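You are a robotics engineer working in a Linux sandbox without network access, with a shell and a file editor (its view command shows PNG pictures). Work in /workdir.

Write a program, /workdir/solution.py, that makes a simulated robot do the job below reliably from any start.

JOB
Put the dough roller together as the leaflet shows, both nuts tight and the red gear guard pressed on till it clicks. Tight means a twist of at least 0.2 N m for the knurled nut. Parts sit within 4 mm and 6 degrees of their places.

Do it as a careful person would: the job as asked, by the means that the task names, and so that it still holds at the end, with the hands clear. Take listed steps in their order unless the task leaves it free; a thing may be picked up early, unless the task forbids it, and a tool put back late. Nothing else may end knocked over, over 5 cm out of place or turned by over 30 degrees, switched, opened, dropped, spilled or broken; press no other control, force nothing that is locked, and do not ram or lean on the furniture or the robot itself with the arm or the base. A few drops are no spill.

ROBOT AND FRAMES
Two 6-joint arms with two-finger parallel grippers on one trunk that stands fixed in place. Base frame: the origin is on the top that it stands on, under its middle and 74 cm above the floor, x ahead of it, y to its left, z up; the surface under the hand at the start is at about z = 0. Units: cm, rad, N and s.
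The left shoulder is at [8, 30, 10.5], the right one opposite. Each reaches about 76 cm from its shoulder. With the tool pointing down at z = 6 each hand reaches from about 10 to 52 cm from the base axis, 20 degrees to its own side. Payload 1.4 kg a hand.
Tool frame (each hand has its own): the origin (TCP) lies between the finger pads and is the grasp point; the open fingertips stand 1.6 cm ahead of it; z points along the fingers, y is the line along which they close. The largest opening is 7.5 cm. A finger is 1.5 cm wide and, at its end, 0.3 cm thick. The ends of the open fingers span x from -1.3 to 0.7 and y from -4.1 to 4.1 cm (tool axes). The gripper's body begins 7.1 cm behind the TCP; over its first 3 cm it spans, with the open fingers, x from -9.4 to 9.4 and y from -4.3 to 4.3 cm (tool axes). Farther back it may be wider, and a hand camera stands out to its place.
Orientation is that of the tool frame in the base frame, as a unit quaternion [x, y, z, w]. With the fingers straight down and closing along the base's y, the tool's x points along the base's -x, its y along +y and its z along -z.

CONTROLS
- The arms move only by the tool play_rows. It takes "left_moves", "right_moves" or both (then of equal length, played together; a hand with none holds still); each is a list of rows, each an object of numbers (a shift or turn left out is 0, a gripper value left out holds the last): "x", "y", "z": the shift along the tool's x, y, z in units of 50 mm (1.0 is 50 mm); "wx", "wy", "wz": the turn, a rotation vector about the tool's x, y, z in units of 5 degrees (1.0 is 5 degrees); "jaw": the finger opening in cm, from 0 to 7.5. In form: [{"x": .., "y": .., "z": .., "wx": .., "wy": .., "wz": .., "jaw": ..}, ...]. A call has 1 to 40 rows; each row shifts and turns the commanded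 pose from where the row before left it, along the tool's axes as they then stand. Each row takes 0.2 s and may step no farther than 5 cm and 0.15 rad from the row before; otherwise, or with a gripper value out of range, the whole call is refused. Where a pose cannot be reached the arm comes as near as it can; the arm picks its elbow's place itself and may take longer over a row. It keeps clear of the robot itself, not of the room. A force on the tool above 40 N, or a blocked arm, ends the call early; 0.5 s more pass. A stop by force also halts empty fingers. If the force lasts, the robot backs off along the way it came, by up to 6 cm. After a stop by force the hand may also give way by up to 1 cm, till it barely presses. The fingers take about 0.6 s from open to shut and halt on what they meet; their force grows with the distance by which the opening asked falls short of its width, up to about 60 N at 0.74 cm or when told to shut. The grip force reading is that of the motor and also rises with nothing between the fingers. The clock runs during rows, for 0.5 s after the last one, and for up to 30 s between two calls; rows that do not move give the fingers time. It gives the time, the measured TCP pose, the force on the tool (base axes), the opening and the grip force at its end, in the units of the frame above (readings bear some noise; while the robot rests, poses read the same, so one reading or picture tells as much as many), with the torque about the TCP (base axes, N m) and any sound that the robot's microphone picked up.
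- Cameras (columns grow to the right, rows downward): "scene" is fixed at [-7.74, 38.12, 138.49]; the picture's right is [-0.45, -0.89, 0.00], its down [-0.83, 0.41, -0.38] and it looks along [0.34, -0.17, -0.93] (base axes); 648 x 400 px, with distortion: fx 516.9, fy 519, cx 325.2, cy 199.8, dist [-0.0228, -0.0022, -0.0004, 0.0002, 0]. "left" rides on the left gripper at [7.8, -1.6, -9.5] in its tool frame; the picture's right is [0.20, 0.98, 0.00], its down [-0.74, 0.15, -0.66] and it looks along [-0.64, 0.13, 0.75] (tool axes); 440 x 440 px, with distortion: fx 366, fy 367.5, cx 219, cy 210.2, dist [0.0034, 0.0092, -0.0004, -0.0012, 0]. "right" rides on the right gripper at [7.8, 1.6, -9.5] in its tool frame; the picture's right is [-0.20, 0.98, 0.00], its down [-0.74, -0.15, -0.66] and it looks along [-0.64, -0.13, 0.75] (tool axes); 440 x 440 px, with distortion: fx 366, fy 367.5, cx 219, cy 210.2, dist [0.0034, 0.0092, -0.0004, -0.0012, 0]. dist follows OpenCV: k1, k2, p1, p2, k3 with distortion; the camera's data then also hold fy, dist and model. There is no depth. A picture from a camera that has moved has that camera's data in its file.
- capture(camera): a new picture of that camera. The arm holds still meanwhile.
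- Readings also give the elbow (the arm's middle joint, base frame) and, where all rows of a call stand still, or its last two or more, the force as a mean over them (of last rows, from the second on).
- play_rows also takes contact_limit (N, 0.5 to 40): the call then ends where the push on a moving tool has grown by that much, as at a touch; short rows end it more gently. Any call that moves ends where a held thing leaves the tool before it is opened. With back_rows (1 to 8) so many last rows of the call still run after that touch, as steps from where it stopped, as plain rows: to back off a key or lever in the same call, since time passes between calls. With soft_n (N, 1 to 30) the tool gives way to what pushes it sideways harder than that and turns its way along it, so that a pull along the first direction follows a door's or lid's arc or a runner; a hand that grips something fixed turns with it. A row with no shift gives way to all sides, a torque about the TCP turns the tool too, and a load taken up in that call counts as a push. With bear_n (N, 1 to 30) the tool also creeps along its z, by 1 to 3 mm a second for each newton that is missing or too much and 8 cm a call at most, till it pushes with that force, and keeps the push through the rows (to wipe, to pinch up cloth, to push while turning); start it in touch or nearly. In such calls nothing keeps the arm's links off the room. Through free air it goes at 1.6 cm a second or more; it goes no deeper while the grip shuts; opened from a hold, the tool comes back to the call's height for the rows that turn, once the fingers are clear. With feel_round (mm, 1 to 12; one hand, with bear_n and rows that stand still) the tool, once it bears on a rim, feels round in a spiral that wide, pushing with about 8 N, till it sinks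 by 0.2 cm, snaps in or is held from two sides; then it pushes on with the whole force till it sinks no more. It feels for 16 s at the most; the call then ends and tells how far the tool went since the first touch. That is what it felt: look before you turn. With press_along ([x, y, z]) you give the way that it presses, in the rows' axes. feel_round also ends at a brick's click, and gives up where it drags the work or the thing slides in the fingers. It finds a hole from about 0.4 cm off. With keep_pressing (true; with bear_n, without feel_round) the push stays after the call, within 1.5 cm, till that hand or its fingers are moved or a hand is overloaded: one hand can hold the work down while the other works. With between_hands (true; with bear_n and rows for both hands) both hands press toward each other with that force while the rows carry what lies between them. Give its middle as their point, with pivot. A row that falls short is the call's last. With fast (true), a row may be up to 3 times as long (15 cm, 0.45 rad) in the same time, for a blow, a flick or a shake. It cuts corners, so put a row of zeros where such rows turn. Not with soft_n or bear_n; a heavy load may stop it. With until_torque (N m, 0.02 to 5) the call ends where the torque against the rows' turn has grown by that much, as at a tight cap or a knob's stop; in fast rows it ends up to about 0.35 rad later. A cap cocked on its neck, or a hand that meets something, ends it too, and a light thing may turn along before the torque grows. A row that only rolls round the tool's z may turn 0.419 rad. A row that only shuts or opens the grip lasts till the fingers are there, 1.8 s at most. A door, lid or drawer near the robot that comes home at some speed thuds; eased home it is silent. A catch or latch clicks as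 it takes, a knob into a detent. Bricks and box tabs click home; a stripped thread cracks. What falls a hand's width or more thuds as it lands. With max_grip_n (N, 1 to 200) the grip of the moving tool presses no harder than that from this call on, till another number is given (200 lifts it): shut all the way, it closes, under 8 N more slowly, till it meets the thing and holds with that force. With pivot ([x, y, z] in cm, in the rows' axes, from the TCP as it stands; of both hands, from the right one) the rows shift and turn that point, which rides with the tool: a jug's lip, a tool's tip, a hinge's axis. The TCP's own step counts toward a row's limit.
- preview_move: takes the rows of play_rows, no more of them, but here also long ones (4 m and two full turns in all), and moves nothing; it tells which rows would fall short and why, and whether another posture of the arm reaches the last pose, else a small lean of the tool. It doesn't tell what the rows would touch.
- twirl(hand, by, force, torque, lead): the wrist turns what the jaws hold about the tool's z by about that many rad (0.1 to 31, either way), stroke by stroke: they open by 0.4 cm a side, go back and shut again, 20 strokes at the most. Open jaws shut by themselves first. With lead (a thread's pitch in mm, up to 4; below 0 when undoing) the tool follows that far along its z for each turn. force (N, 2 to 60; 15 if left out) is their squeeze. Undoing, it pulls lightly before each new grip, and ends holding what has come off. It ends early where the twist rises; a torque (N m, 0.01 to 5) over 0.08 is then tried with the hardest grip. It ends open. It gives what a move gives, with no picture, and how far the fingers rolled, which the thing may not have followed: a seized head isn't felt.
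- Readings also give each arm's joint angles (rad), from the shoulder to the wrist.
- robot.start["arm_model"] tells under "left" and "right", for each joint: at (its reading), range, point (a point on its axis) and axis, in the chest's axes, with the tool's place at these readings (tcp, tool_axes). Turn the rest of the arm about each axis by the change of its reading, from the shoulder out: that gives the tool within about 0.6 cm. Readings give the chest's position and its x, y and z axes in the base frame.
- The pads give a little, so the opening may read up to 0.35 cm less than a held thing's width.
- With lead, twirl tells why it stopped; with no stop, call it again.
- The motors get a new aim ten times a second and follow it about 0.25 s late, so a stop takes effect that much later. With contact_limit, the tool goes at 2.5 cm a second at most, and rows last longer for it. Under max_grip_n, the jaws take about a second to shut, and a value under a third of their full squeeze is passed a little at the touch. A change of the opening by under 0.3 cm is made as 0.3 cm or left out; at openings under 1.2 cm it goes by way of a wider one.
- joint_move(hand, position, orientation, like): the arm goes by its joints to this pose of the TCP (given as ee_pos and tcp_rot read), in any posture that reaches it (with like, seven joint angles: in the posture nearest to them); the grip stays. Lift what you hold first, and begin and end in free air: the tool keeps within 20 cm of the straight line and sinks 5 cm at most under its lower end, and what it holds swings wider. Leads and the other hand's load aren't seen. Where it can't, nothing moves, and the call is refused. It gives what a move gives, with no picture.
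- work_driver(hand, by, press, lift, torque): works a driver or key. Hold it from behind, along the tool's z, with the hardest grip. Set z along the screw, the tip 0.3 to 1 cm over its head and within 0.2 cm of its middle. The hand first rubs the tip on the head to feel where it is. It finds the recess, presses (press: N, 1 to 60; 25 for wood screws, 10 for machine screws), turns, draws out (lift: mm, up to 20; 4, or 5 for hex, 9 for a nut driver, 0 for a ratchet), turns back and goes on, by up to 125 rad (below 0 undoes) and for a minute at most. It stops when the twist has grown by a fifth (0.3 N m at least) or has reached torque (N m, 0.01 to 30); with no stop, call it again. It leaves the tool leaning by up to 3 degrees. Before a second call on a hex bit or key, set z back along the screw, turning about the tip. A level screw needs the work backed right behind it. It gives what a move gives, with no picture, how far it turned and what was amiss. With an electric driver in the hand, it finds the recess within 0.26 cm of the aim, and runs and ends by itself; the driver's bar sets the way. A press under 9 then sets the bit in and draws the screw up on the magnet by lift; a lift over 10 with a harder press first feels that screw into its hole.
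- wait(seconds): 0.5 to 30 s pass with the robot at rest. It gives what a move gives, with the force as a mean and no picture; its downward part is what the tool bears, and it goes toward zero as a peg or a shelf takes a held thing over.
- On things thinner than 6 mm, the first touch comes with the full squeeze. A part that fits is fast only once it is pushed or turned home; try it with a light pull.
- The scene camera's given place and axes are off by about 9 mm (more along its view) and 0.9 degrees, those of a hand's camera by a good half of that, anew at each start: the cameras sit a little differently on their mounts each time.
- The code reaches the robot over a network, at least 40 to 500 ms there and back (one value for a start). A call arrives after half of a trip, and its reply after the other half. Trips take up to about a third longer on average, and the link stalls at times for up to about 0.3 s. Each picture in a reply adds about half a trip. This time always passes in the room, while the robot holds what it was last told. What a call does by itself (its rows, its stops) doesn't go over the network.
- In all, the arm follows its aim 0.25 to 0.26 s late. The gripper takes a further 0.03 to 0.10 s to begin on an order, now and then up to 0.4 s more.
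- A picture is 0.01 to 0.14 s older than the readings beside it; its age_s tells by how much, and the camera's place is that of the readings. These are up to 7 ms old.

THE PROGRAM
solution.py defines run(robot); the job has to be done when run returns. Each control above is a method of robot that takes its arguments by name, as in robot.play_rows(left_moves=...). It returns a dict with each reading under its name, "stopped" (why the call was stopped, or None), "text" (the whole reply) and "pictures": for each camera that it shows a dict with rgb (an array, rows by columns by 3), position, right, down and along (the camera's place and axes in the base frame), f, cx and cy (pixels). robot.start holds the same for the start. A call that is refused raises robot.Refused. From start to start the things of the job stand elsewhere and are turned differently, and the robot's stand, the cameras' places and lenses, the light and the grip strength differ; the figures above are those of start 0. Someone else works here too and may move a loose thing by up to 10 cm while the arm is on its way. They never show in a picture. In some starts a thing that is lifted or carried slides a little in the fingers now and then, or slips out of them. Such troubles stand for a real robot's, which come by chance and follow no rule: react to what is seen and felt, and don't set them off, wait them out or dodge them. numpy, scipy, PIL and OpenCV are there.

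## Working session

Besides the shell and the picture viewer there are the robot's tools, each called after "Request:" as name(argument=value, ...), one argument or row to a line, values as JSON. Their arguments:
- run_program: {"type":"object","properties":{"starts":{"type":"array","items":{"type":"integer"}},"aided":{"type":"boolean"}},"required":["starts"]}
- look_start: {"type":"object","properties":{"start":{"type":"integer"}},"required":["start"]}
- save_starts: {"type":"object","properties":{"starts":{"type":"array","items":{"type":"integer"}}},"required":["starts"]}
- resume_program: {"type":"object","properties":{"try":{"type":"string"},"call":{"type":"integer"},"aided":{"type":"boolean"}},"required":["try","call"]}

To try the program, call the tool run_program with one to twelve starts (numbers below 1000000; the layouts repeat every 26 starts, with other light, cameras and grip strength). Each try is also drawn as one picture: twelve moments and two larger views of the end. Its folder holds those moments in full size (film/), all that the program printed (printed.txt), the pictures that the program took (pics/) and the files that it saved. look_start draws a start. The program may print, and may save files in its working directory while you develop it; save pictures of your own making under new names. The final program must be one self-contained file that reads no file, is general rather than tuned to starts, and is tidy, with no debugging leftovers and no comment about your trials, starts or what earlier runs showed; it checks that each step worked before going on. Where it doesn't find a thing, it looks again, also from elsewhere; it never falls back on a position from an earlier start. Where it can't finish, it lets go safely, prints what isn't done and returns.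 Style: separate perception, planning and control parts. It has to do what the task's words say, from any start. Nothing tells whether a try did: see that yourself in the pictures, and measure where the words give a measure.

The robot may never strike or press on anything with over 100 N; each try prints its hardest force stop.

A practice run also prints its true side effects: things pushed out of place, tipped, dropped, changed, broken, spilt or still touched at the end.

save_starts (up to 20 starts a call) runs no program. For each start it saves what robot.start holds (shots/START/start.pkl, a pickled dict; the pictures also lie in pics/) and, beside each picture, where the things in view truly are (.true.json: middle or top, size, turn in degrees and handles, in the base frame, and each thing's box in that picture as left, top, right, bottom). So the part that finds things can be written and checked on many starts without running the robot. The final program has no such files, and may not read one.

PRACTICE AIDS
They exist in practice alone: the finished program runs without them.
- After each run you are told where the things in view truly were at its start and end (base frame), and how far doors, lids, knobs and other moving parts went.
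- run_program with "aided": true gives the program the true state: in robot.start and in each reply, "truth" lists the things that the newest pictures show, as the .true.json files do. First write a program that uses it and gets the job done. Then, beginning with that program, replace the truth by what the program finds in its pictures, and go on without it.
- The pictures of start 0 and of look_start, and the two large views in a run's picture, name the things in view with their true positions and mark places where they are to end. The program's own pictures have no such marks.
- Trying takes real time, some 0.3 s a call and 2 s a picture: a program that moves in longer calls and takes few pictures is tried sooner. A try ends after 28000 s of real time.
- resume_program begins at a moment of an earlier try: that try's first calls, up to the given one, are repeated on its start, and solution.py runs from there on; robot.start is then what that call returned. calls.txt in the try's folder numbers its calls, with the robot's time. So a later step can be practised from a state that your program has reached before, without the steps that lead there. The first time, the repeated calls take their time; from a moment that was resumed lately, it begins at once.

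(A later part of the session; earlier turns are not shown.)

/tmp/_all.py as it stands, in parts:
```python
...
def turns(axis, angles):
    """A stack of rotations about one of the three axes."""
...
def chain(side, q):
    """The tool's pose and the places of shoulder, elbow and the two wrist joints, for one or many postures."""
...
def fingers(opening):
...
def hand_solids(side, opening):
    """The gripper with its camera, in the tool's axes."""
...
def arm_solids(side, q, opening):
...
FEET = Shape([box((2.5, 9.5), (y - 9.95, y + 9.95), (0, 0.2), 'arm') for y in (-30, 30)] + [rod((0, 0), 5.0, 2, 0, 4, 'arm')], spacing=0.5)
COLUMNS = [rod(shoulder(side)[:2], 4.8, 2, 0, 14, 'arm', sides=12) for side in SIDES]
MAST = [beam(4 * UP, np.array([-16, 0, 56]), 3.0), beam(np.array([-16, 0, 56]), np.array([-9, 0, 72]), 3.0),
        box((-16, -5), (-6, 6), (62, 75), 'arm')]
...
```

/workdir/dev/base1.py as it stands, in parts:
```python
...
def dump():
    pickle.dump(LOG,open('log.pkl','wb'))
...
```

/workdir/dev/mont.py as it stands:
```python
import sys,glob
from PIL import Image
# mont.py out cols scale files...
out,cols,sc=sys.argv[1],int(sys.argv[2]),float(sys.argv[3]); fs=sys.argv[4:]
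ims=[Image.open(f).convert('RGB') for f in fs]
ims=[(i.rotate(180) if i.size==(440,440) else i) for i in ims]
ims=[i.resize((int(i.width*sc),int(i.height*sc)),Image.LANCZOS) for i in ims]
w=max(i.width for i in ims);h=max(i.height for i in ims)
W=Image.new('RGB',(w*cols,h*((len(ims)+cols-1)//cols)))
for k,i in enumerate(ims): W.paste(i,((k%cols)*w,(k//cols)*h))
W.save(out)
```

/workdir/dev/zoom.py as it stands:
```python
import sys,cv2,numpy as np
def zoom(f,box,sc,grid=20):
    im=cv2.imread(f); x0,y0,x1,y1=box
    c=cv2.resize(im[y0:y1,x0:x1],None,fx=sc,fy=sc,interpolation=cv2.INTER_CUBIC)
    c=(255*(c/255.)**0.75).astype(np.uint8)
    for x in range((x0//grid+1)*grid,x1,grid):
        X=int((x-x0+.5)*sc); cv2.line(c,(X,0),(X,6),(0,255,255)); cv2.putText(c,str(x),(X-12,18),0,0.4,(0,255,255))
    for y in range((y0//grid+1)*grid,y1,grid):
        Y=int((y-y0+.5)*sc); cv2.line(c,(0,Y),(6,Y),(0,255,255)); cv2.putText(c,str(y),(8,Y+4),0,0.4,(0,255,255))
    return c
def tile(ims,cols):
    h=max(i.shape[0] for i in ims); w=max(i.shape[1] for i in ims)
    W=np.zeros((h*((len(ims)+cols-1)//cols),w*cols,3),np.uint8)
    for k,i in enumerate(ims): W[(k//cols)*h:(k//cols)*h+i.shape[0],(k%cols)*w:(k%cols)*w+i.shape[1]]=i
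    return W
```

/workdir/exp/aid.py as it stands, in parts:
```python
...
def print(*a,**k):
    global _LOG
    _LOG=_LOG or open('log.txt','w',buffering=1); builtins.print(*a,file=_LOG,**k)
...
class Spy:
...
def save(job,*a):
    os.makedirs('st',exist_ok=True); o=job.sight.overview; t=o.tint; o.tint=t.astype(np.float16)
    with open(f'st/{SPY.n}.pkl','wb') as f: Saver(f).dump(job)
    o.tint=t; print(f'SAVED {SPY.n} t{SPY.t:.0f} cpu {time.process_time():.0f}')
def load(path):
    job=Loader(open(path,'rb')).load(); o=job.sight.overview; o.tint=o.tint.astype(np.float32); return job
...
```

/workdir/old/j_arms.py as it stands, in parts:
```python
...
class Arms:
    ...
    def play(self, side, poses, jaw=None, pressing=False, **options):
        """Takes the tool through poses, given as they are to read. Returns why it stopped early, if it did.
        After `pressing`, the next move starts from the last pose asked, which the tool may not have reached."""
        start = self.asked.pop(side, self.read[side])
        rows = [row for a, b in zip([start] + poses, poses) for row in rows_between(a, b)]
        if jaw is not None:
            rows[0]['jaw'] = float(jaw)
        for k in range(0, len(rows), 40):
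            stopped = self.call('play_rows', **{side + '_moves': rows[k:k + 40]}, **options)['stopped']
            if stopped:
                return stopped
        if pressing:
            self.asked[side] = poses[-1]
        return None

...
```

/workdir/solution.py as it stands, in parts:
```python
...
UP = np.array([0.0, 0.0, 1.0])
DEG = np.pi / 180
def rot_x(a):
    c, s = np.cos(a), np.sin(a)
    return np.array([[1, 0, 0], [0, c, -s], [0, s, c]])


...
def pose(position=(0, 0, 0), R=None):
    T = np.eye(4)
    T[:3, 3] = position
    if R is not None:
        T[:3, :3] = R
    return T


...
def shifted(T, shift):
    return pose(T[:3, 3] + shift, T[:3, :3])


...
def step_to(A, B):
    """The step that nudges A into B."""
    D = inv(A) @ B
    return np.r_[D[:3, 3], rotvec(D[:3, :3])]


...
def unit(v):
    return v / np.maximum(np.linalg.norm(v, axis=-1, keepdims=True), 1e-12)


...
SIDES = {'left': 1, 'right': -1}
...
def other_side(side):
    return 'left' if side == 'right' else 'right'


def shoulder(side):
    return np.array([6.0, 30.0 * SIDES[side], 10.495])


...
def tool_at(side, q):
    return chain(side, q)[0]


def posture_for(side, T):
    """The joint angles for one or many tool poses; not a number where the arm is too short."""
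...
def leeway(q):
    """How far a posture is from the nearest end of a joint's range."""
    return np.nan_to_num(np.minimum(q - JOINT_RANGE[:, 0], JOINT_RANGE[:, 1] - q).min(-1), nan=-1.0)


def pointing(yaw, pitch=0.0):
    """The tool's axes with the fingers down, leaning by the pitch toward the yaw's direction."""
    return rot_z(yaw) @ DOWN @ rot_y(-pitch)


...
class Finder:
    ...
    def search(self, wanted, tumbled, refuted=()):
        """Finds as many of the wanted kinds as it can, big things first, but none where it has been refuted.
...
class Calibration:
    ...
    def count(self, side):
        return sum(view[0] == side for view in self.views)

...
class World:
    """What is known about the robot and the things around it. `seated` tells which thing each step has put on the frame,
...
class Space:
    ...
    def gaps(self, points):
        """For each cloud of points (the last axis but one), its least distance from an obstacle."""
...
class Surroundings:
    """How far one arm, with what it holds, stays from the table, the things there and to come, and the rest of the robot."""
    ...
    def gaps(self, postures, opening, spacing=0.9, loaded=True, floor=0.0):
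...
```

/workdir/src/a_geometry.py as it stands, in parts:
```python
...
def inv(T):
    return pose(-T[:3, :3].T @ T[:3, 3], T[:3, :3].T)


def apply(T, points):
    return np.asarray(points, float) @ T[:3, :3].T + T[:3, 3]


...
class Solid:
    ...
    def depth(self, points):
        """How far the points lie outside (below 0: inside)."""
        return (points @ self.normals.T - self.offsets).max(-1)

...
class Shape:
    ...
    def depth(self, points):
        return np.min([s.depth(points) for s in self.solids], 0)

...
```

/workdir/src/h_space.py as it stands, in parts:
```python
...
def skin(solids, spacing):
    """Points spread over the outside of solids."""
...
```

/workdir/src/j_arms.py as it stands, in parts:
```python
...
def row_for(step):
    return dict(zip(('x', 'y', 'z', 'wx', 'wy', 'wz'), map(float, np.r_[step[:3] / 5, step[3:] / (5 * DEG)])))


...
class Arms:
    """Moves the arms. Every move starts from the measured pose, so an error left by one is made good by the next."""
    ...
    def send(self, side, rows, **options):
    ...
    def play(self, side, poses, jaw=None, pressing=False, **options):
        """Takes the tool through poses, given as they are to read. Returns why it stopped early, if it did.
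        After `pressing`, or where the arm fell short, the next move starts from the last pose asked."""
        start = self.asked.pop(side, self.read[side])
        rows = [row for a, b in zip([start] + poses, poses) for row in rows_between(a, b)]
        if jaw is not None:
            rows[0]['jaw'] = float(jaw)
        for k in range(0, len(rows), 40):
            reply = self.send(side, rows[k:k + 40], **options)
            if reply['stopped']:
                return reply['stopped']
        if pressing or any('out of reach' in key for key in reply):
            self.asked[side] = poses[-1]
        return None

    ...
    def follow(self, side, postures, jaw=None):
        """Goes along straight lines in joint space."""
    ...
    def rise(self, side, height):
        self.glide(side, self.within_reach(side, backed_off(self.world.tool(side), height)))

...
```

```bash
cd /workdir
cat > exp/e21.py <<'EOF'
import re
def run(robot):
    global SPY
    SPY=Spy(robot); w=World(); A=Arms(SPY,w); rng=np.random.default_rng(int(abs(robot.start['left_ee_pos'][2])*1000+os.getpid())); out=[]
    try:
      for side in SIDES: A.rise(side,max(0,20-A.read[side][2,3]))
      for rnd in range(4):
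        side=list(SIDES)[rnd%2]; oth=other_side(side); op=[4.0,7.5][rnd//2]
        a=0.0; home=posture_for(side,pose(shoulder(side)+[27,0,15.5],pointing(0,30*DEG)))
        a=SIDES[oth]*rng.choice([65,65,20,90])*DEG; pk=posture_for(oth,pose(shoulder(oth)+[22*np.cos(a),22*np.sin(a),13.5],pointing(a,25*DEG)))
        A.follow(side,[home],op); A.follow(oth,[pk]); A.send(side,[{}]*2); around=Surroundings(w,side); T0=A.read[side]; q0=w.postures[side]; n=0
        while n<130:
            c=[shoulder(side),shoulder(side),shoulder(oth),shoulder(oth),np.zeros(3)][rng.integers(5)]*[1,1,0]
            b=rng.uniform(-np.pi,np.pi); d=np.array([np.cos(b),np.sin(b),0]); p=c+d*rng.uniform(12,22)+UP*rng.choice([rng.uniform(1.2,4),rng.uniform(4,18)])
            if p[0]<-3: continue
            T=pose(p,pointing(rng.uniform(-np.pi,np.pi),rng.choice([0,10,20,30,40,-10,-20,60])*DEG)@rot_x(rng.choice([0,0,rng.normal()*.2])))
            way=unit(-d+rng.normal(size=3)*[.3,.3,0]) if rng.random()<.75 else -UP
            tools=np.array([shifted(T,way*s) for s in np.arange(0,16,0.4)]); Q=posture_for(side,tools)
            ok=(leeway(Q)>0.04)&(Q[:,2]>0.4)&(tools[:,2,3]>0.8); k=np.r_[ok,False].argmin()
            if k<8: continue
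            g=around.gaps(Q[:k],op,floor=-99)
            if g[0]<2.99 or g.min()>2.9: continue
            e=min(k,np.r_[g<-1.0,True].argmax()+1); s=max(0,e-30); Q=Q[s:e]
            app=np.linspace(q0,Q[0],10)[1:]
            if around.gaps(app,op,floor=-99).min()<2.5: continue
            P=[T0]+list(tool_at(side,np.vstack([app,Q[1:]]))); rows=[row_for(step_to(x,y)) for x,y in zip(P,P[1:])]
            try: r=robot.preview_move(**{side+'_moves':rows})
            except robot.Refused as e: print(e); continue
            n+=1; m=re.search(r'\(row (\d+): ([^;]*); short by ([\d.]+)',r['text'])
            out.append(dict(side=side,op=op,other=w.postures[oth],Q=np.vstack([app,Q[1:]]),row=int(m[1])-1 if m else None,why=m[2] if m else r['text'],short=float(m[3]) if m else 0))
    except Exception: print(traceback.format_exc())
    pickle.dump(out,open('probe.pkl','wb')); print(collections.Counter(o['why'] for o in out))
EOF
python - <<'EOF'
def sub(p,a,b):
    s=open(p).read(); assert s.count(a)==1,(p,a,s.count(a)); open(p,'w').write(s.replace(a,b))
sub('/workdir/src/j_arms.py',"""        if pressing or any('out of reach' in key for key in reply):
            self.asked""","""            if any('out of reach' in key for key in reply):
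                return 'out of reach'
        if pressing:
            self.asked""")
sub('/workdir/src/j_arms.py',"After `pressing`, or where the arm fell short, the next","After `pressing`, the next")
EOF
cat src/*.py exp/aid.py exp/e21.py > solution.py
```

```text
(no output)
```

Request:
run_program(
  starts=[9,0,2],
)

```text
start 9: the program ran to its end; ended at 258 s after 534 calls; force stops 0; side effects: none; picture: runs/025_start9/film.png
truly, at the start (base frame, cm): roller frame middle [22.8, -18.9, 6.9], turned 95.0 degrees; short bearing middle [21.8, -38.7, 1.2], turned 112.0 degrees; tall bearing middle [39.4, -19.9, 2.1], turned 152.0 degrees; bearing cap middle [27.8, -38.2, 0.6], turned 2.0 degrees; short bearing middle [10.5, -43.2, 1.2], turned -66.0 degrees; tall bearing middle [17.8, -50.8, 2.1], turned -8.0 degrees; bearing cap middle [42.7, -54.8, 0.6], turned -165.0 degrees; plain roll middle [34.5, 11.3, 4.6], turned -68.0 degrees; handwheel roll middle [42.0, 16.8, 4.6], turned -68.0 degrees; feed plate middle [41.2, -43.3, 1.8], turned 66.0 degrees; feed plate middle [54.2, -29.9, 0.9], turned 179.0 degrees; knurled nut middle [27.2, -1.3, 0.9], turned 87.0 degrees; knurled nut middle [45.5, -18.5, 0.9], turned -77.0 degrees; gear guard middle [13.3, 14.1, 6.0], turned -102.0 degrees; roll rest middle [38.3, 14.0, 2.4], turned -68.0 degrees; plate rest middle [50.1, -43.3, 0.6], turned -113.0 degrees
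truly, at the end (base frame, cm): roller frame middle [22.8, -18.9, 6.9], turned 95.0 degrees; short bearing middle [21.8, -38.7, 1.2], turned 112.0 degrees; tall bearing middle [39.4, -19.9, 2.1], turned 152.0 degrees; bearing cap middle [27.8, -38.2, 0.6], turned 2.0 degrees; short bearing middle [10.5, -43.2, 1.2], turned -66.0 degrees; tall bearing middle [17.8, -50.8, 2.1], turned -8.0 degrees; bearing cap middle [42.7, -54.8, 0.6], turned -165.0 degrees; plain roll middle [34.5, 11.3, 4.6], turned -68.0 degrees; handwheel roll middle [42.0, 16.8, 4.6], turned -68.0 degrees; feed plate middle [41.2, -43.3, 1.8], turned 66.0 degrees; feed plate middle [54.2, -29.9, 0.9], turned 179.0 degrees; knurled nut middle [27.2, -1.3, 0.9], turned 87.0 degrees; knurled nut middle [45.5, -18.5, 0.9], turned -77.0 degrees; gear guard middle [13.3, 14.1, 6.0], turned -102.0 degrees; roll rest middle [38.3, 14.0, 2.4], turned -68.0 degrees; plate rest middle [50.1, -43.3, 0.6], turned -113.0 degrees

start 0: the program ran to its end; ended at 115 s after 534 calls; force stops 0; side effects: none; picture: runs/025_start0/film.png
truly, at the start (base frame, cm): roller frame middle [27.2, 17.2, 6.9], turned 6.0 degrees; short bearing middle [44.7, 8.1, 1.2], turned 172.0 degrees; tall bearing middle [12.9, -16.4, 2.1], turned 131.0 degrees; bearing cap middle [31.6, -13.8, 0.6], turned 146.0 degrees; short bearing middle [36.9, -27.8, 1.2], turned 112.0 degrees; tall bearing middle [38.7, -19.5, 2.1], turned 130.0 degrees; bearing cap middle [28.9, -0.5, 0.6], turned 78.0 degrees; plain roll middle [44.7, 39.1, 4.6], turned -78.0 degrees; handwheel roll middle [53.0, 43.2, 4.6], turned -78.0 degrees; feed plate middle [60.1, -13.0, 0.9], turned -74.0 degrees; feed plate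 middle [56.2, 12.6, 0.9], turned 168.0 degrees; knurled nut middle [17.9, 0.3, 0.9], turned -168.0 degrees; knurled nut middle [24.3, 39.5, 0.9], turned -46.0 degrees; gear guard middle [20.7, 52.4, 6.0], turned -96.0 degrees; roll rest middle [49.0, 41.1, 2.4], turned -78.0 degrees; plate rest middle [48.4, -10.3, 0.6], turned -85.0 degrees
truly, at the end (base frame, cm): roller frame middle [27.2, 17.2, 6.9], turned 6.0 degrees; short bearing middle [44.7, 8.1, 1.2], turned 172.0 degrees; tall bearing middle [12.9, -16.4, 2.1], turned 131.0 degrees; bearing cap middle [31.6, -13.8, 0.6], turned 146.0 degrees; short bearing middle [36.9, -27.8, 1.2], turned 112.0 degrees; tall bearing middle [38.7, -19.5, 2.1], turned 130.0 degrees; bearing cap middle [28.9, -0.5, 0.6], turned 78.0 degrees; plain roll middle [44.7, 39.1, 4.6], turned -78.0 degrees; handwheel roll middle [53.0, 43.2, 4.6], turned -78.0 degrees; feed plate middle [60.1, -13.0, 0.9], turned -74.0 degrees; feed plate middle [56.2, 12.6, 0.9], turned 168.0 degrees; knurled nut middle [17.9, 0.3, 0.9], turned -168.0 degrees; knurled nut middle [24.3, 39.5, 0.9], turned -46.0 degrees; gear guard middle [20.7, 52.4, 6.0], turned -96.0 degrees; plate rest middle [48.4, -10.3, 0.6], turned -85.0 degrees; rolling pin middle [66.6, -43.0, 2.8], turned 0.0 degrees

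start 2: the program ran to its end; ended at 127 s after 534 calls; force stops 0; side effects: none; picture: runs/025_start2/film.png
truly, at the start (base frame, cm): roller frame middle [26.8, 9.1, 6.9], turned 94.0 degrees; short bearing middle [10.8, -16.8, 1.2], turned 168.0 degrees; tall bearing middle [12.5, -8.3, 2.1], turned 11.0 degrees; bearing cap middle [30.5, -12.8, 0.6], turned 98.0 degrees; short bearing middle [58.2, -5.7, 1.2], turned -170.0 degrees; tall bearing middle [20.4, -26.3, 2.1], turned 69.0 degrees; bearing cap middle [41.7, -20.7, 0.6], turned 36.0 degrees; plain roll middle [33.7, 39.2, 4.6], turned -96.0 degrees; handwheel roll middle [42.9, 40.4, 4.6], turned -96.0 degrees; feed plate middle [51.3, -19.7, 1.5], turned 7.0 degrees; feed plate middle [49.9, 11.8, 0.9], turned -117.0 degrees; knurled nut middle [24.4, 46.3, 0.9], turned 149.0 degrees; gear guard middle [55.3, 28.5, 6.0], turned 31.0 degrees; roll rest middle [38.4, 39.7, 2.4], turned -96.0 degrees; plate rest middle [44.6, -10.0, 0.6], turned -90.0 degrees; rolling pin middle [66.6, -43.0, 2.8], turned 0.0 degrees
truly, at the end (base frame, cm): roller frame middle [26.8, 9.1, 6.9], turned 94.0 degrees; short bearing middle [10.8, -16.8, 1.2], turned 168.0 degrees; tall bearing middle [12.5, -8.3, 2.1], turned 11.0 degrees; bearing cap middle [30.5, -12.8, 0.6], turned 98.0 degrees; short bearing middle [58.2, -5.7, 1.2], turned -170.0 degrees; tall bearing middle [20.4, -26.3, 2.1], turned 69.0 degrees; bearing cap middle [41.7, -20.7, 0.6], turned 36.0 degrees; plain roll middle [33.7, 39.2, 4.6], turned -96.0 degrees; handwheel roll middle [42.9, 40.4, 4.6], turned -96.0 degrees; feed plate middle [51.3, -19.7, 1.5], turned 7.0 degrees; feed plate middle [49.9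, 11.8, 0.9], turned -117.0 degrees; knurled nut middle [24.4, 46.3, 0.9], turned 149.0 degrees; knurled nut middle [20.5, 39.6, 0.9], turned 25.0 degrees; gear guard middle [55.3, 28.5, 6.0], turned 31.0 degrees; roll rest middle [38.4, 39.7, 2.4], turned -96.0 degrees; plate rest middle [44.6, -10.0, 0.6], turned -90.0 degrees
```

```bash
cd /workdir; cut -c1-400 runs/025_*/log.txt
```

```text
Counter({"the arm would meet the robot's body": 328, 'every row is in reach': 156, 'the arm would meet the other arm': 36})
Counter({"the arm would meet the robot's body": 329, 'every row is in reach': 158, 'the arm would meet the other arm': 33})
Counter({"the arm would meet the robot's body": 333, 'every row is in reach': 155, 'the arm would meet the other arm': 32})
```

```bash
cd /workdir/dev; cat > k1.py <<'EOF'
from lib import *
import collections
D=[o for f in glob.glob('/workdir/runs/025_*/probe.pkl') for o in pickle.load(open(f,'rb'))]
@functools.lru_cache(8)
def comps(side,op):
    S=hand_solids(side,op); n=len(fingers(op).solids)
    return dict(fing=skin(S[:n],.4),rail=skin([S[n]],.4),rod=skin([S[n+1]],.5),cam=skin([S[n+2]],.3),brk=skin([S[n+3]],.4),car=skin(S[n+4:],.4))
def table(o,q):
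    side=o['side']; T=tool_at(side,q); own=arm_solids(side,q,o['op']); oth=arm_solids(other_side(side),o['other'],7.5)
    B=dict(foot=FEET.solids[:2],mbase=FEET.solids[2:],mast=MAST[:1],col=COLUMNS,upper=own[:1],other=oth)
    P={k:apply(T,v) for k,v in comps(side,o['op']).items()}
    return {(a,b):min(s.depth(p).min() for s in ss) for a,p in P.items() for b,ss in B.items()}
if __name__=='__main__':
    R=collections.defaultdict(list); F=collections.defaultdict(list); print(np.percentile([o['short'] for o in D if o['row']],[0,25,50,75,100]),sum(o['row'] is not None and o['row']<9 for o in D))
    for o in D:
        if o['row'] is None: t=table(o,o['Q'][-1]); k=min(t,key=t.get); F[k].append(t[k])
        elif o['row']>=9: t=table(o,o['Q'][o['row']-1]); k=min(t,key=t.get); R[k].append(t[k])
    for k in sorted(R): print(k,len(R[k]),np.percentile(R[k],[0,10,50,90,100]).round(1),'free',len(F[k]),np.percentile(F[k],[0,10,50]).round(1) if F[k] else '')
EOF
python k1.py
```

```text
[0.3 0.4 0.5 0.6 1.9] 14
('brk', 'upper') 3 [-0.2 -0.1  0.2  1.9  2.3] free 2 [1.7 1.8 2.1]
('cam', 'col') 9 [-0.9 -0.9 -0.6  1.3  2.4] free 12 [-1.4 -1.2 -0.2]
('cam', 'foot') 4 [-0.1 -0.1  0.4  2.9  3.7] free 0 
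('cam', 'mast') 36 [-1.  -0.7 -0.2  1.1  4.6] free 31 [-1.5 -1.3 -0.1]
('cam', 'mbase') 5 [-0.4 -0.2  0.1  3.4  5.2] free 10 [-1.2 -0.3  2.2]
('cam', 'other') 3 [-0.6 -0.5 -0.2  2.   2.6] free 3 [-0.4 -0.4 -0.3]
('cam', 'upper') 92 [-1.3 -0.8 -0.1  0.7  2.8] free 136 [-1.7 -1.2 -0.8]
('car', 'col') 44 [-0.9 -0.6  0.7  2.7  4.3] free 10 [-1.2  0.3  1.3]
('car', 'mast') 85 [-1.  -0.6 -0.   0.9  2.9] free 26 [-1.3 -1.2  0.6]
('car', 'mbase') 2 [0.3 0.6 1.8 2.9 3.2] free 12 [0.4 0.4 1.7]
('car', 'other') 50 [-0.8 -0.7  0.5  2.4  4.7] free 14 [-1.2 -1.1  0.4]
('car', 'upper') 200 [-0.8 -0.6 -0.1  1.7  3.3] free 30 [-0.5  0.   1.1]
('fing', 'col') 20 [-0.9 -0.6  0.2  2.4  4.9] free 31 [0.1 0.6 1.7]
('fing', 'foot') 107 [-0.1  0.8  1.8  2.5  4.7] free 27 [1.1 1.6 2. ]
('fing', 'mast') 24 [-0.6 -0.3  0.4  1.1  1.3] free 7 [-0.2 -0.1  0.6]
('fing', 'mbase') 112 [-0.6 -0.1  0.3  0.6  3.8] free 19 [0.6 0.7 1.8]
('fing', 'other') 6 [-1.  -0.8 -0.   1.7  2.7] free 2 [-0.7 -0.4  0.6]
('fing', 'upper') 150 [-0.6 -0.5 -0.2  1.4  3.6] free 61 [-0.6 -0.1  0.9]
('rail', 'col') 8 [-0.1  0.3  1.5  2.4  2.7] free 1 [2.1 2.1 2.1]
('rail', 'mast') 26 [-1.  -0.9  0.1  0.7  1. ] free 5 [-1.  -0.6 -0.1]
('rail', 'mbase') 1 [1.9 1.9 1.9 1.9 1.9] free 2 [0.9 0.9 1. ]
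('rail', 'other') 9 [0.5 0.8 2.8 3.7 4. ] free 2 [1.9 1.9 2.1]
('rail', 'upper') 71 [-0.8 -0.6 -0.2  1.7  2.6] free 18 [-1.3 -1.  -0.1]
('rod', 'mast') 2 [-1.  -0.9 -0.9 -0.8 -0.8] free 2 [-1.1 -1.  -0.4]
('rod', 'other') 7 [1.9 2.1 3.3 4.4 4.5] free 1 [1.8 1.8 1.8]
('rod', 'upper') 1 [0.3 0.3 0.3 0.3 0.3] free 2 [1.  1.1 1.5]
```

```bash
cd /workdir/dev; cat > k2.py <<'EOF'
from k1 import *
rows=[]
for o in D:
    if o['row'] is not None and o['row']>=9:
        q=o['Q'][o['row']-1]; t=table(o,q); k=min(t,key=t.get)
        if t[k]>2.3:
            T=tool_at(o['side'],q); s=SIDES[o['side']]; J=chain(o['side'],q)[1]
            near=min(SIDES,key=lambda h:np.linalg.norm(T[:3,3]-shoulder(h))); loc=(T[:3,3]-shoulder(near)*[1,1,0])*[1,SIDES[near],1]
            rows.append((k,round(t[k],1),'own' if near==o['side'] else 'oth',o['why'][19:26],o['op'],loc.round(1),np.degrees(q[1:]).round(0),'col in tool',apply(inv(T),shoulder(near)*[1,1,0]+[0,0,5]).round(0)))
for r in sorted(rows,key=lambda r:(r[0],r[1])): print(*r)
EOF
python k2.py | cut -c1-190
```

```text
('cam', 'col') 2.4 oth the rob 4.0 [ 17.  -11.6   2. ] [ 62.  35.  80. 120.  84.] col in tool [ 15.  -9. -12.]
('cam', 'foot') 3.7 oth the rob 4.0 [15.1 -5.6  3.7] [ 50.  57.  42. 118.  39.] col in tool [  6. -13.  -7.]
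('cam', 'mast') 2.7 own the rob 7.5 [  3.2 -21.7   7.5] [-10. 128.  67. 130.  97.] col in tool [  6. -21.  -2.]
('cam', 'mast') 4.6 oth the oth 4.0 [  0.5 -18.4   7.5] [ 35.  69.  75. 111.  69.] col in tool [-6. 17.  3.]
('cam', 'mbase') 5.2 oth the rob 7.5 [  6.4 -11.5   6.8] [ 16. 120. -15.  80.  -6.] col in tool [-4.  6. 11.]
('cam', 'other') 2.6 oth the rob 4.0 [  2.9 -12.8   5.5] [43. 67. 68. 70. 96.] col in tool [ 7. 11.  3.]
('cam', 'upper') 2.3 own the rob 7.5 [ 2.2 17.   1.2] [-29. 153.  42.  63. -61.] col in tool [  8. -13.  -9.]
('cam', 'upper') 2.5 own the rob 4.0 [  9.4 -15.8   1.9] [-33. 153.  36. 109.  37.] col in tool [ 12.  10. -10.]
('cam', 'upper') 2.7 own the rob 7.5 [16.8 13.   3.8] [-31. 151.  32.  60. -44.] col in tool [ 12.  12. -12.]
('cam', 'upper') 2.8 own the rob 4.0 [10.8 15.1  1.7] [-18. 146.  44.  59. -55.] col in tool [ 11. -13.  -8.]
('cam', 'upper') 2.8 own the rob 7.5 [  0.9 -17.9   1.2] [-26. 150.  41.  76. -54.] col in tool [  8. -14.  -8.]
('car', 'col') 2.3 oth the rob 7.5 [ 8.7 -8.3  5.7] [ 32.  86.  23.  77. -26.] col in tool [-8.  6.  7.]
('car', 'col') 2.4 oth the rob 4.0 [  4.3 -12.6   5. ] [29. 88. 33. 86.  4.] col in tool [-10.   6.   7.]
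('car', 'col') 2.6 oth the rob 4.0 [  3.3 -12.1   6.1] [ 31.  82.  39.  79. -21.] col in tool [-10.   0.   7.]
('car', 'col') 2.7 oth the rob 7.5 [11.2 -7.7  3.5] [ 28. 110. -17. 106.  10.] col in tool [ -2. -13.   1.]
('car', 'col') 2.7 oth the rob 7.5 [  5.3 -13.3   6.9] [ 28.  86.  41. 122.  49.] col in tool [ -1. -14.   4.]
('car', 'col') 2.9 oth the rob 4.0 [10.1 -7.3  2. ] [ 40.  80.  25. 112.  28.] col in tool [-1. 12. -3.]
('car', 'col') 3.7 oth the rob 7.5 [  5.8 -12.2   6.1] [23. 98. 19. 85. -6.] col in tool [-9. -6.  9.]
('car', 'col') 4.1 oth the oth 4.0 [  0.6 -14.6  10.1] [ 40.  55.  77. 109.  67.] col in tool [ -3. -14.   7.]
('car', 'col') 4.3 oth the oth 4.0 [ -1.6 -11.9   8.3] [ 31.  76.  55. 101.  90.] col in tool [ -0. -10.   7.]
('car', 'mast') 2.9 own the rob 4.0 [ -4.4 -20.3   8.9] [-13. 124.  72. 120.  97.] col in tool [ 4. 21.  2.]
('car', 'mbase') 3.2 oth the rob 7.5 [  1.8 -13.5   5.9] [ 24.  97.  35. 102. -88.] col in tool [-2. 12.  6.]
('car', 'other') 2.4 oth the oth 7.5 [ -4.4 -14.7  11.9] [ 37.  55.  79. 109.  81.] col in tool [ -5. -12.  10.]
('car', 'other') 2.6 oth the rob 7.5 [ -5.7 -13.3   7. ] [ 33.  76.  51.  68. -45.] col in tool [-2. 14.  4.]
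('car', 'other') 2.8 oth the rob 7.5 [  1.5 -14.8   6.8] [ 30.  82.  52.  53. -65.] col in tool [ -6. -12.   7.]
('car', 'other') 3.4 oth the oth 7.5 [ -5.4 -14.4   9.9] [ 39.  57.  72.  74. -54.] col in tool [ -0. -15.   5.]
('car', 'other') 3.8 oth the oth 7.5 [  5.7 -17.7  10.5] [37. 59. 74. 89. -7.] col in tool [-16.   6.   9.]
('car', 'other') 4.7 oth the oth 4.0 [ -1.9 -15.1   8.6] [ 41.  57.  79. 110.  81.] col in tool [-4. 14.  5.]
('car', 'upper') 2.4 own the rob 4.0 [ 1.8 16.2  2.8] [-20. 150.  54.  70.  78.] col in tool [ -6. -15.  -4.]
('car', 'upper') 2.5 own the rob 7.5 [-0.5 17.9  1.3] [-16. 143.  57.  99. 113.] col in tool [-9. 16. -2.]
('car', 'upper') 2.6 own the rob 7.5 [ 5.4 13.4  6.5] [-15. 134.  68.  83.  44.] col in tool [  6. -13.   2.]
('car', 'upper') 2.7 own the rob 4.0 [ -3.1 -16.2   3.7] [-20. 147.  57.  70.  77.] col in tool [-6. 15. -3.]
('car', 'upper') 2.8 own the rob 7.5 [10.8 17.1  1.5] [-12. 144.  51.  78. 107.] col in tool [-12.  16.  -4.]
('car', 'upper') 3.3 own the rob 4.0 [ -2.  -13.8   6.3] [-16. 139.  69.  74.  53.] col in tool [-0. 14.  1.]
('fing', 'col') 2.3 oth the rob 4.0 [ 7.  -5.4  3.9] [ 40.  85.  12.  43. -38.] col in tool [-5. -2.  7.]
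('fing', 'col') 3.0 oth the rob 4.0 [ 6.8 -7.8  5.9] [ 24. 110. -13.  73.  -8.] col in tool [-3.  6.  8.]
('fing', 'col') 4.9 oth the rob 7.5 [  6.2 -10.3   7.2] [ 18. 115. -12.  72. -11.] col in tool [-4. -5. 11.]
('fing', 'foot') 2.3 own the rob 4.0 [ 0.2 15.3  1.5] [-19. 145.  62. 109. 112.] col in tool [-5. 15. -2.]
('fing', 'foot') 2.3 oth the rob 4.0 [  0.7 -14.9   2.6] [ 43.  67.  74.  99. 113.] col in tool [ 6. 13. -4.]
('fing', 'foot') 2.3 own the rob 4.0 [ 1.2 15.   2.1] [-10. 145.  56.  73.  56.] col in tool [ 1. 15. -3.]
('fing', 'foot') 2.4 oth the rob 4.0 [ -1.8 -15.3   2.5] [ 42.  68.  64.  82. -54.] col in tool [-7. 14. -1.]
('fing', 'foot') 2.4 oth the rob 4.0 [ -0.3 -15.1   1.5] [ 41.  72.  66. 110.  95.] col in tool [ -1. -15.  -3.]
('fing', 'foot') 2.4 oth the rob 7.5 [  3.4 -16.4   3.7] [ 46.  63.  81. 129. 106.] col in tool [  3. -16.  -5.]
('fing', 'foot') 2.4 own the rob 7.5 [-2.1 15.2  4.3] [-12. 137.  62.  97. -48.] col in tool [  6. -14.   0.]
('fing', 'foot') 2.4 own the rob 7.5 [-0.6 16.9  1.4] [-19. 145.  53.  80. -82.] col in tool [ 0. 17. -4.]
('fing', 'foot') 2.5 oth the rob 7.5 [  9.5 -14.9   1.4] [  53.   52.   83.   82. -109.] col in tool [-8. 16. -4.]
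('fing', 'foot') 2.5 oth the rob 4.0 [  7.8 -12.1   2.6] [  54.   48.   80.   80. -101.] col in tool [-7. 13. -1.]
('fing', 'foot') 2.5 oth the rob 4.0 [  2.3 -14.9   3.8] [ 41.  71.  67. 130.  89.] col in tool [-0. 15. -1.]
('fing', 'foot') 2.6 own the rob 4.0 [  5.9 -11.2   3.8] [ -9. 136.  75.  81. -94.] col in tool [-2. 12.  4.]
('fing', 'foot') 2.6 own the rob 4.0 [ -1.1 -15.3   2.4] [ -7. 142.  55.  71.  39.] col in tool [  6. -14.  -3.]
('fing', 'foot') 2.6 oth the rob 7.5 [ 8.9 -5.5  3.8] [ 40.  85.   9.  44. -31.] col in tool [-5. -5.  8.]
('fing', 'foot') 2.6 oth the rob 4.0 [ 6.3 -9.7  4.2] [ 23. 116. -18.  73.  -8.] col in tool [-6. -5.  9.]
('fing', 'foot') 2.7 oth the rob 7.5 [  3.6 -14.3   3.5] [ 31.  91.  44.  47. -94.] col in tool [-3. 13.  6.]
('fing', 'foot') 2.7 own the rob 4.0 [ -3.6 -13.6   4.4] [ -9. 139.  66.  76.  58.] col in tool [ -1. -14.   1.]
('fing', 'foot') 3.2 oth the rob 7.5 [  9.8 -16.8   2.5] [ 39.  77.  63. 100. -93.] col in tool [-9. 17. -4.]
('fing', 'foot') 3.3 oth the rob 4.0 [ -5.8 -13.4   5.2] [43. 67. 68. 70. 94.] col in tool [-4. 14. -1.]
('fing', 'foot') 4.0 oth the rob 4.0 [  3.7 -12.2   5.8] [ 17. 121. -15.  66.  -7.] col in tool [-5.  1. 12.]
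('fing', 'foot') 4.0 own the rob 7.5 [ 4.  13.8  3.4] [ 11. 124.  79.  97.  80.] col in tool [ 1. 13.  7.]
('fing', 'foot') 4.7 oth the rob 4.0 [ -4.2 -12.9   7.2] [ 22.  94.  31.  78. -46.] col in tool [-2. 11.  7.]
('fing', 'mbase') 3.8 oth the rob 4.0 [  2.4 -19.9   2.6] [ 47.  63.  77.  96. -39.] col in tool [-16. -12.  -5.]
('fing', 'other') 2.7 oth the rob 7.5 [ 7.5 -6.9  5.9] [ 42.  76.  32.  36. -56.] col in tool [-4. -1.  9.]
('fing', 'upper') 2.4 own the rob 7.5 [  2.6 -15.1   6.5] [ -24.  136.   73.   71. -107.] col in tool [-2. 15.  2.]
('fing', 'upper') 2.5 own the rob 4.0 [ 2.6 13.3  6.2] [-23. 138.  73.  89. -84.] col in tool [-3. 13.  3.]
('fing', 'upper') 2.6 own the rob 4.0 [-3.7 12.7  7.2] [-25. 136.  69.  90. -46.] col in tool [  7. -11.   2.]
('fing', 'upper') 3.2 own the rob 4.0 [  0.1 -14.    6.9] [-26. 137.  69.  90.  61.] col in tool [ 3. 14.  2.]
('fing', 'upper') 3.4 own the rob 7.5 [ 1.1 15.3  5.5] [ -9. 130.  75. 101.  88.] col in tool [ 0. 15.  5.]
('fing', 'upper') 3.6 own the rob 4.0 [ 2.2 12.   6.8] [  2. 125.  79.  93.  33.] col in tool [ 8. -6.  7.]
('rail', 'col') 2.7 oth the oth 4.0 [  2.7 -15.7   3.1] [ 41.  69.  61.  86. -23.] col in tool [-16.   3.   1.]
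('rail', 'other') 2.8 oth the oth 4.0 [  9.3 -12.9  17.3] [ 33.  53.  66. 102.  13.] col in tool [-1. 15. 14.]
('rail', 'other') 2.9 oth the rob 7.5 [ 7.4 -8.3  6.3] [ 42.  65.  48.  57. -50.] col in tool [-8. -0.  8.]
('rail', 'other') 3.2 oth the oth 4.0 [  2.2 -15.1   9. ] [31. 73. 56. 87. -0.] col in tool [-13.  -3.   9.]
('rail', 'other') 3.6 oth the oth 4.0 [  4.3 -18.2  11.6] [ 35.  59.  80.  81. -58.] col in tool [-13.  12.   9.]
('rail', 'other') 4.0 oth the oth 4.0 [  4.2 -14.5  12.2] [ 26.  76.  55. 124.  54.] col in tool [  2. -15.   8.]
('rail', 'upper') 2.3 own the rob 4.0 [ -0.7 -18.2   2.4] [-22. 152.  49.  70.  93.] col in tool [-9. 15. -6.]
('rail', 'upper') 2.6 own the rob 4.0 [-5.3 17.3  1.4] [ -22.  150.   49.  100. -101.] col in tool [-9. 15. -5.]
('rail', 'upper') 2.6 own the rob 7.5 [  6.5 -17.6   2.3] [-25. 159.  40.  30. -83.] col in tool [  4.  14. -13.]
('rod', 'other') 3.1 oth the oth 4.0 [15.2 -6.6 10.1] [ 38.  74.  26. 137.  39.] col in tool [ 10. -13.  -7.]
('rod', 'other') 3.3 oth the oth 4.0 [  7.8 -13.6   7.7] [ 39.  63.  67. 118.  68.] col in tool [  5. -15.   0.]
('rod', 'other') 3.4 oth the oth 4.0 [  8.6 -13.8   5.9] [ 44.  59.  70. 120.  64.] col in tool [ 3. 16. -3.]
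('rod', 'other') 4.4 oth the oth 4.0 [ -0.7 -15.7   6.8] [ 46.  53.  81.  90. -62.] col in tool [-5. 15.  2.]
('rod', 'other') 4.5 oth the oth 4.0 [ 12.4 -11.5  11. ] [ 30.  83.  34. 143.  51.] col in tool [ 9. 15. -3.]
```

```bash
cd /workdir/dev; cat > k3.py <<'EOF'
from k1 import *
S=[];kind=[]
for o in D:
    Q=o['Q']
    if o['row'] is None: S.append((o,Q[-1])); kind.append(0)
    elif o['row']>=10:
        f=max(8,o['row']-min(o['short'],1.0)/0.4); i=int(f); S.append((o,Q[i]+(f-i)*(Q[i+1]-Q[i]))); kind.append(2 if 'other' in o['why'] else 1)
kind=np.array(kind); q=np.array([s[1] for s in S]); qo=np.array([s[0]['other'] for s in S]); op=np.array([s[0]['op'] for s in S]); sg=np.array([SIDES[s[0]['side']] for s in S])
# mirror everything onto the left arm
T,J=chain('left',q); To,Jo=chain('right',qo); N=len(q)
def frames(side,q):
    s=SIDES[side]; R0=turns(2,-s*q[:,0]); R1=R0@turns(1,q[:,1]); R2=R1@turns(1,q[:,2]-np.pi/2); R3=R2@turns(1,q[:,3]-np.pi/2); return R0,R1,R2,R3
F=frames('left',q); Fo=frames('right',qo)
P=dict(f0=[.3,.15,1.4,.3],f1=[.3,1.3,-5.5,.8],f2=[-8,1.4,-5.5,.8],r0=[-8,3,-8.2,1.5],r1=[-.5,3,-8.2,1.5],w0=[-4.4,0,-11,3.2],w1=[-4.4,0,-17,3.2],c0=[7.8,-1.6,-9.5,1.6],c1=[7.8,-1.6,-10.5,1.6],b0=[0,0,-13,1],
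 m0=[0,0,-7.4,3.3],m1=[5,0,-7.4,3.3],m2=[0,0,0,3.3],a0=[6,0,6,3.5],
 plate=[0,3.5,10,.2,1.5],col=[0,2,6,4.5],sh=[2,10.5,2,4],up=[0,0,0,26.4,4,4,.1],mb=[4,0.5,0],mast=[0,4,-16,56,3],oth=[1.5])
names=list(P); cuts=np.cumsum([len(P[k]) for k in names])[:-1]; x0=np.concatenate([P[k] for k in names]).astype(float)
def seg(p,a,b):
    d=b-a; t=np.clip(((p-a)*d).sum(-1)/(d*d).sum(-1),0,1); return np.linalg.norm(p-a-t[...,None]*d,axis=-1),t
def line(a,b,n): return np.linspace(a,b,n)
def spheres(p):
    fing=np.vstack([line(p['f0'],p['f1'],6),line(p['f0'],p['f2'],8)[1:],line(p['f1'],p['f2'],5)[1:-1]]); rail=line(p['r0'],p['r1'],4)
    one=np.vstack([fing,fing*[1,-1,1,1],rail,rail*[1,-1,1,1],line(p['w0'],p['w1'],3),line(p['c0'],p['c1'],2),line(p['b0'],p['c1'],5)[:-1]])
    slide=np.r_[np.ones(len(fing)),-np.ones(len(fing)),np.zeros(len(one)-2*len(fing))]
    loc=one[None,:,:3]+(op[:,None]/2*slide)[...,None]*[0,1,0]
    pts=np.einsum('nij,nkj->nki',T[:,:3,:3],loc)+T[:,None,:3,3]
    wr=np.vstack([line(p['m0'],p['m1'],2),line(p['m0'],p['m2'],3)[1:]]); pw=np.einsum('nij,kj->nki',F[3],wr[:,:3])+J[:,None,2]
    return np.concatenate([pts,pw],1),np.r_[one[:,3],wr[:,3]]
def dists(x):
    p=dict(zip(names,np.split(x,cuts))); C,r=spheres(p); out={}
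    for nm,side,FF,JJ in (('','left',F,J),('o','right',Fo,Jo)):
        b=shoulder(side)*[1,1,0]; L=C-b; cx,hx,hy,hz,m=p['plate']; extra=p['oth'][0]*(nm=='o')
        d=np.abs(L-[cx,0,0])-[hx,hy,hz]; out[nm+'plate']=np.linalg.norm(np.maximum(d,0),axis=-1)+np.minimum(d.max(-1),0)-m
        cx,z0,z1,rr=p['col']; out[nm+'col']=seg(L,np.array([cx,0,z0]),np.array([cx,0,z1]))[0]-rr
        L0=np.einsum('nji,nkj->nki',FF[0],L); cx,z,h,rr=p['sh']; out[nm+'sh']=seg(L0,np.array([cx,-h,z]),np.array([cx,h,z]))[0]-rr-extra
        L1=np.einsum('nji,nkj->nki',FF[1],C-JJ[:,None,0]); xa,za,xb,zb,ra,rb,hy=p['up']; L1[...,1]=np.maximum(0,np.abs(L1[...,1])-abs(hy)); d,t=seg(L1,np.array([xa,0,za]),np.array([xb,0,zb])); out[nm+'up']=d-ra-t*(rb-ra)-extra
    out['ofore']=seg(C,Jo[:,None,1],Jo[:,None,2])[0]-6; out['ohand']=seg(C,Jo[:,None,3],To[:,None,:3,3])[0]-8
    rr,h,m=p['mb']; d=np.stack([np.hypot(C[...,0],C[...,1])-rr,C[...,2]-h],-1); out['mb']=np.linalg.norm(np.maximum(d,0),axis=-1)+np.minimum(d.max(-1),0)-m
    xa,za,xb,zb,rr=p['mast']; out['mast']=seg(C,np.array([xa,0,za]),np.array([xb,0,zb]))[0]-rr
    return list(out),np.stack(list(out.values()),1)-r
def res(x,soft):
    d=dists(x)[1].reshape(N,-1); m=d.min(1); g=m-soft*np.log(np.exp(-(d-m[:,None])/soft).sum(1)) if soft else m
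    return np.r_[np.where(kind>0,g,np.minimum(g,0))/0.3,(x-x0)/2]
if __name__=='__main__':
    x=x0.copy()
    for soft,n in ((.15,8),(0.03,12)):
        x=least_squares(res,x,args=(soft,),loss='soft_l1',max_nfev=n).x; e=res(x,0)[:N]*.3
        print(soft,'boundary',np.percentile(e[kind>0],[0,1,10,50,90,99,100]).round(2),'free',np.percentile(e[kind==0],[0,1,10]).round(2),flush=True)
    for k,v in zip(names,np.split(x,cuts)): print(k,v.round(2))
    nm,d=dists(x); w=d.min(2).argmin(1); np.save('/tmp/k3.npy',x)
    for i,k in enumerate(nm):
        m=(w==i)&(kind>0)
        if m.any(): print(k,m.sum(),(kind[m]==2).sum(),np.percentile(e[m],[0,10,50,90,100]).round(1))
EOF
time python k3.py
```

```text
0.15 boundary [-1.94 -0.78 -0.34  0.06  0.48  0.92  1.57] free [-1.59 -0.63 -0.13]
0.03 boundary [-1.9  -0.78 -0.35  0.01  0.39  0.81  1.61] free [-1.58 -0.63 -0.13]
f0 [0.21 0.03 1.15 0.42]
f1 [ 0.15  1.85 -6.27  0.9 ]
f2 [-8.5   1.46 -6.33  1.29]
r0 [-6.66  0.8  -8.45  3.24]
r1 [-0.43  3.81 -8.36  0.67]
w0 [ -4.4   0.  -11.    3.2]
w1 [ -4.08   0.08 -17.08   3.51]
c0 [  8.12  -1.73 -10.2    1.26]
c1 [  8.51  -1.85 -11.6    1.73]
b0 [  0.68  -0.98 -13.58   0.57]
m0 [-0.09 -0.23 -7.46  3.55]
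m1 [ 6.49 -0.09 -7.66  3.67]
m2 [0.  0.  0.  3.3]
a0 [6.  0.  6.  3.5]
plate [-0.14  1.05  8.25  4.13  2.97]
col [0.05 2.99 6.   4.35]
sh [1.1  9.67 1.99 3.94]
up [ 0.32 -0.35 -0.51 26.37  4.22  3.43 -0.  ]
mb [ 5.4   5.3  -0.34]
mast [  2.96   3.58 -18.92  55.24   2.01]
oth [-0.03]
plate 249 0 [-1.3 -0.5 -0.   0.4  0.8]
sh 23 0 [-0.5 -0.3 -0.   0.2  0.3]
up 313 0 [-0.7 -0.3  0.   0.3  0.6]
oplate 90 3 [-1.9 -0.3  0.1  0.6  1.1]
ocol 1 0 [0. 0. 0. 0. 0.]
osh 52 40 [-0.8 -0.5  0.   0.5  0.9]
oup 47 41 [-0.8 -0.4  0.   0.3  0.7]
ofore 12 12 [-0.9 -0.4 -0.   1.   1.6]
ohand 1 1 [1.4 1.4 1.4 1.4 1.4]
mb 118 0 [-0.8 -0.3 -0.   0.3  0.8]
mast 169 0 [-1.  -0.4  0.   0.5  1.3]
real	2m36.737s
user	2m22.628s
sys	0m14.006s
```

```bash
cd /workdir; grep -h END runs/023_*/log.txt; grep -c "carry" runs/023_*/log.txt; grep -v "held True\|out of reach\|free_hands" runs/023_start9/log.txt | sed -n 100,135p | cut -c1-200; python dev/mont.py /tmp/m.png 3 0.6 runs/023_start9/ov/{27,30,36,44,56,49}.jpg
```

```text
END calls 80 pics 46 t 131.8 cpu 144 {'add': 11, 'take_stock': 12, 'parking': 1, 'find_path': 13, '__init__': 10, 'about_to_be_shut_in': 9, 'best_hop': 81, 'viewpoint': 0, 'look': 3, 'solve': 1, 'frame_in': 3, 'recognise': 1, 'thing_in': 0, 'held_in': 2}
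END calls 190 pics 44 t 646.9 cpu 96 {'add': 12, 'take_stock': 14, 'parking': 2, 'find_path': 19, '__init__': 13, 'about_to_be_shut_in': 7, 'best_hop': 19, 'viewpoint': 0, 'look': 3, 'solve': 0, 'frame_in': 2, 'recognise': 5, 'thing_in': 1}
END calls 363 pics 62 t 817.1 cpu 182 {'add': 13, 'take_stock': 14, 'parking': 2, 'find_path': 32, '__init__': 11, 'about_to_be_shut_in': 25, 'best_hop': 66, 'viewpoint': 0, 'look': 4, 'solve': 1, 'frame_in': 2, 'recognise': 5, 'thing_in': 3, 'held_in': 1}
END calls 272 pics 87 t 639.0 cpu 121 {'add': 12, 'take_stock': 12, 'parking': 3, 'find_path': 18, '__init__': 13, 'about_to_be_shut_in': 14, 'best_hop': 20, 'viewpoint': 0, 'look': 3, 'solve': 1, 'frame_in': 2, 'recognise': 17, 'thing_in': 4, 'held_in': 2}
runs/023_start0/log.txt:2
runs/023_start2/log.txt:7
runs/023_start3/log.txt:18
runs/023_start9/log.txt:24
== #113 t282 carry short bearing right cost 4.6 final from [ 10.9 -43.4  -0.1 115.1   0.8] to [ 24.1 -27.    4.5  96.    0. ] grip [  0.    1.4   2.6 122.  122.  -10.7] 2.4
  #115 thing short bearing True 0.66/473 [ 10.9 -43.4   0.  115.1   1. ]
Setback: the fingers do not get round the short bearing
SAVED 119 t295 cpu 57
  #122 recognise short bearing True 0.64/383 [ 10.8 -43.3   2.3 115.2 179.1]
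== #122 t301 carry short bearing right cost 13.6 stop from [ 10.8 -43.3   2.3 115.2 179.1] to [ 28.  -60.    2.3 -44.  105. ] grip [  0.   -0.6   0.  -29.4  29.4  86.5] 2.4
  #124 thing short bearing True 0.60/197 [ 10.4 -43.3   2.3 114.7 179.8]
Setback: the fingers do not get round the short bearing
SAVED 128 t322 cpu 62
  #131 recognise short bearing True 0.69/316 [ 10.5 -43.4  -0.3 114.6   0.9]
== #131 t330 carry short bearing right cost 5.5 final from [ 10.5 -43.4  -0.3 114.6   0.9] to [ 24.1 -27.    4.5  96.    0. ] grip [  0.    1.1   2.5 127.3 127.3   0. ] 2.4
Setback: the right arm fell short
SAVED 136 t348 cpu 66
  #139 thing short bearing True 0.60/509 [ 10.9 -43.4  -0.1 115.4   0.7]
== #139 t354 carry short bearing right cost 5.5 final from [ 10.9 -43.4  -0.1 -64.6   0.7] to [ 24.1 -27.    4.5 -84.    0. ] grip [   0.    -1.1    2.5  127.3 -127.3    0. ] 2.4
  #141 thing short bearing True 0.66/478 [ 10.9 -43.4  -0.  -64.7   0.7]
Setback: the fingers do not get round the short bearing
SAVED 145 t366 cpu 68
  #148 recognise short bearing True 0.71/329 [ 10.4 -43.5   0.  115.3   1.6]
== #148 t372 carry short bearing right cost 6.1 final from [ 10.4 -43.5   0.  115.3   1.6] to [ 24.1 -27.    4.5 -84.    0. ] grip [   0.     0.8    2.7 -116.4  116.4   20.5] 2.4
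  #150 thing short bearing True 0.68/471 [ 10.3 -43.5   0.  114.9   2.1]
Setback: the fingers do not get round the short bearing
SAVED 154 t385 cpu 72
  #157 recognise short bearing True 0.69/254 [ 10.5 -43.4   0.1 114.7   1.3]
== #157 t392 carry short bearing right cost 6.1 final from [ 10.5 -43.4   0.1 -65.3   1.3] to [ 24.1 -27.    4.5  96.    0. ] grip [  0.   -0.8   2.7 116.4 116.4 -20.5] 2.4
  #159 thing short bearing True 0.65/470 [ 10.3 -43.5   0.1 -65.    2.2]
Setback: the fingers do not get round the short bearing
SAVED 163 t404 cpu 75
  #166 recognise short bearing True 0.65/296 [ 10.9 -43.4  -0.1 115.3   0.7]
== #166 t411 carry short bearing right cost 6.6 final from [ 10.9 -43.4  -0.1 -64.7   0.7] to [ 24.1 -27.    4.5 -84.    0. ] grip [   0.    -0.2    1.9 -122.   122.    10.7] 2.4
  #168 thing short bearing True 0.69/473 [ 10.9 -43.4   0.  -64.8   1.2]
Setback: the fingers do not get round the short bearing
SAVED 172 t424 cpu 79
  #175 recognise short bearing True 0.65/381 [ 10.9 -43.4  -0.  115.2   0.7]
== #175 t431 carry short bearing right cost 6.6 final from [ 10.9 -43.4  -0.  115.2   0.7] to [ 24.1 -27.    4.5  96.    0. ] grip [  0.    0.2   1.9 122.  122.  -10.7] 2.4
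  #177 thing short bearing True 0.68/473 [ 10.9 -43.4   0.  115.3   1.1]
```

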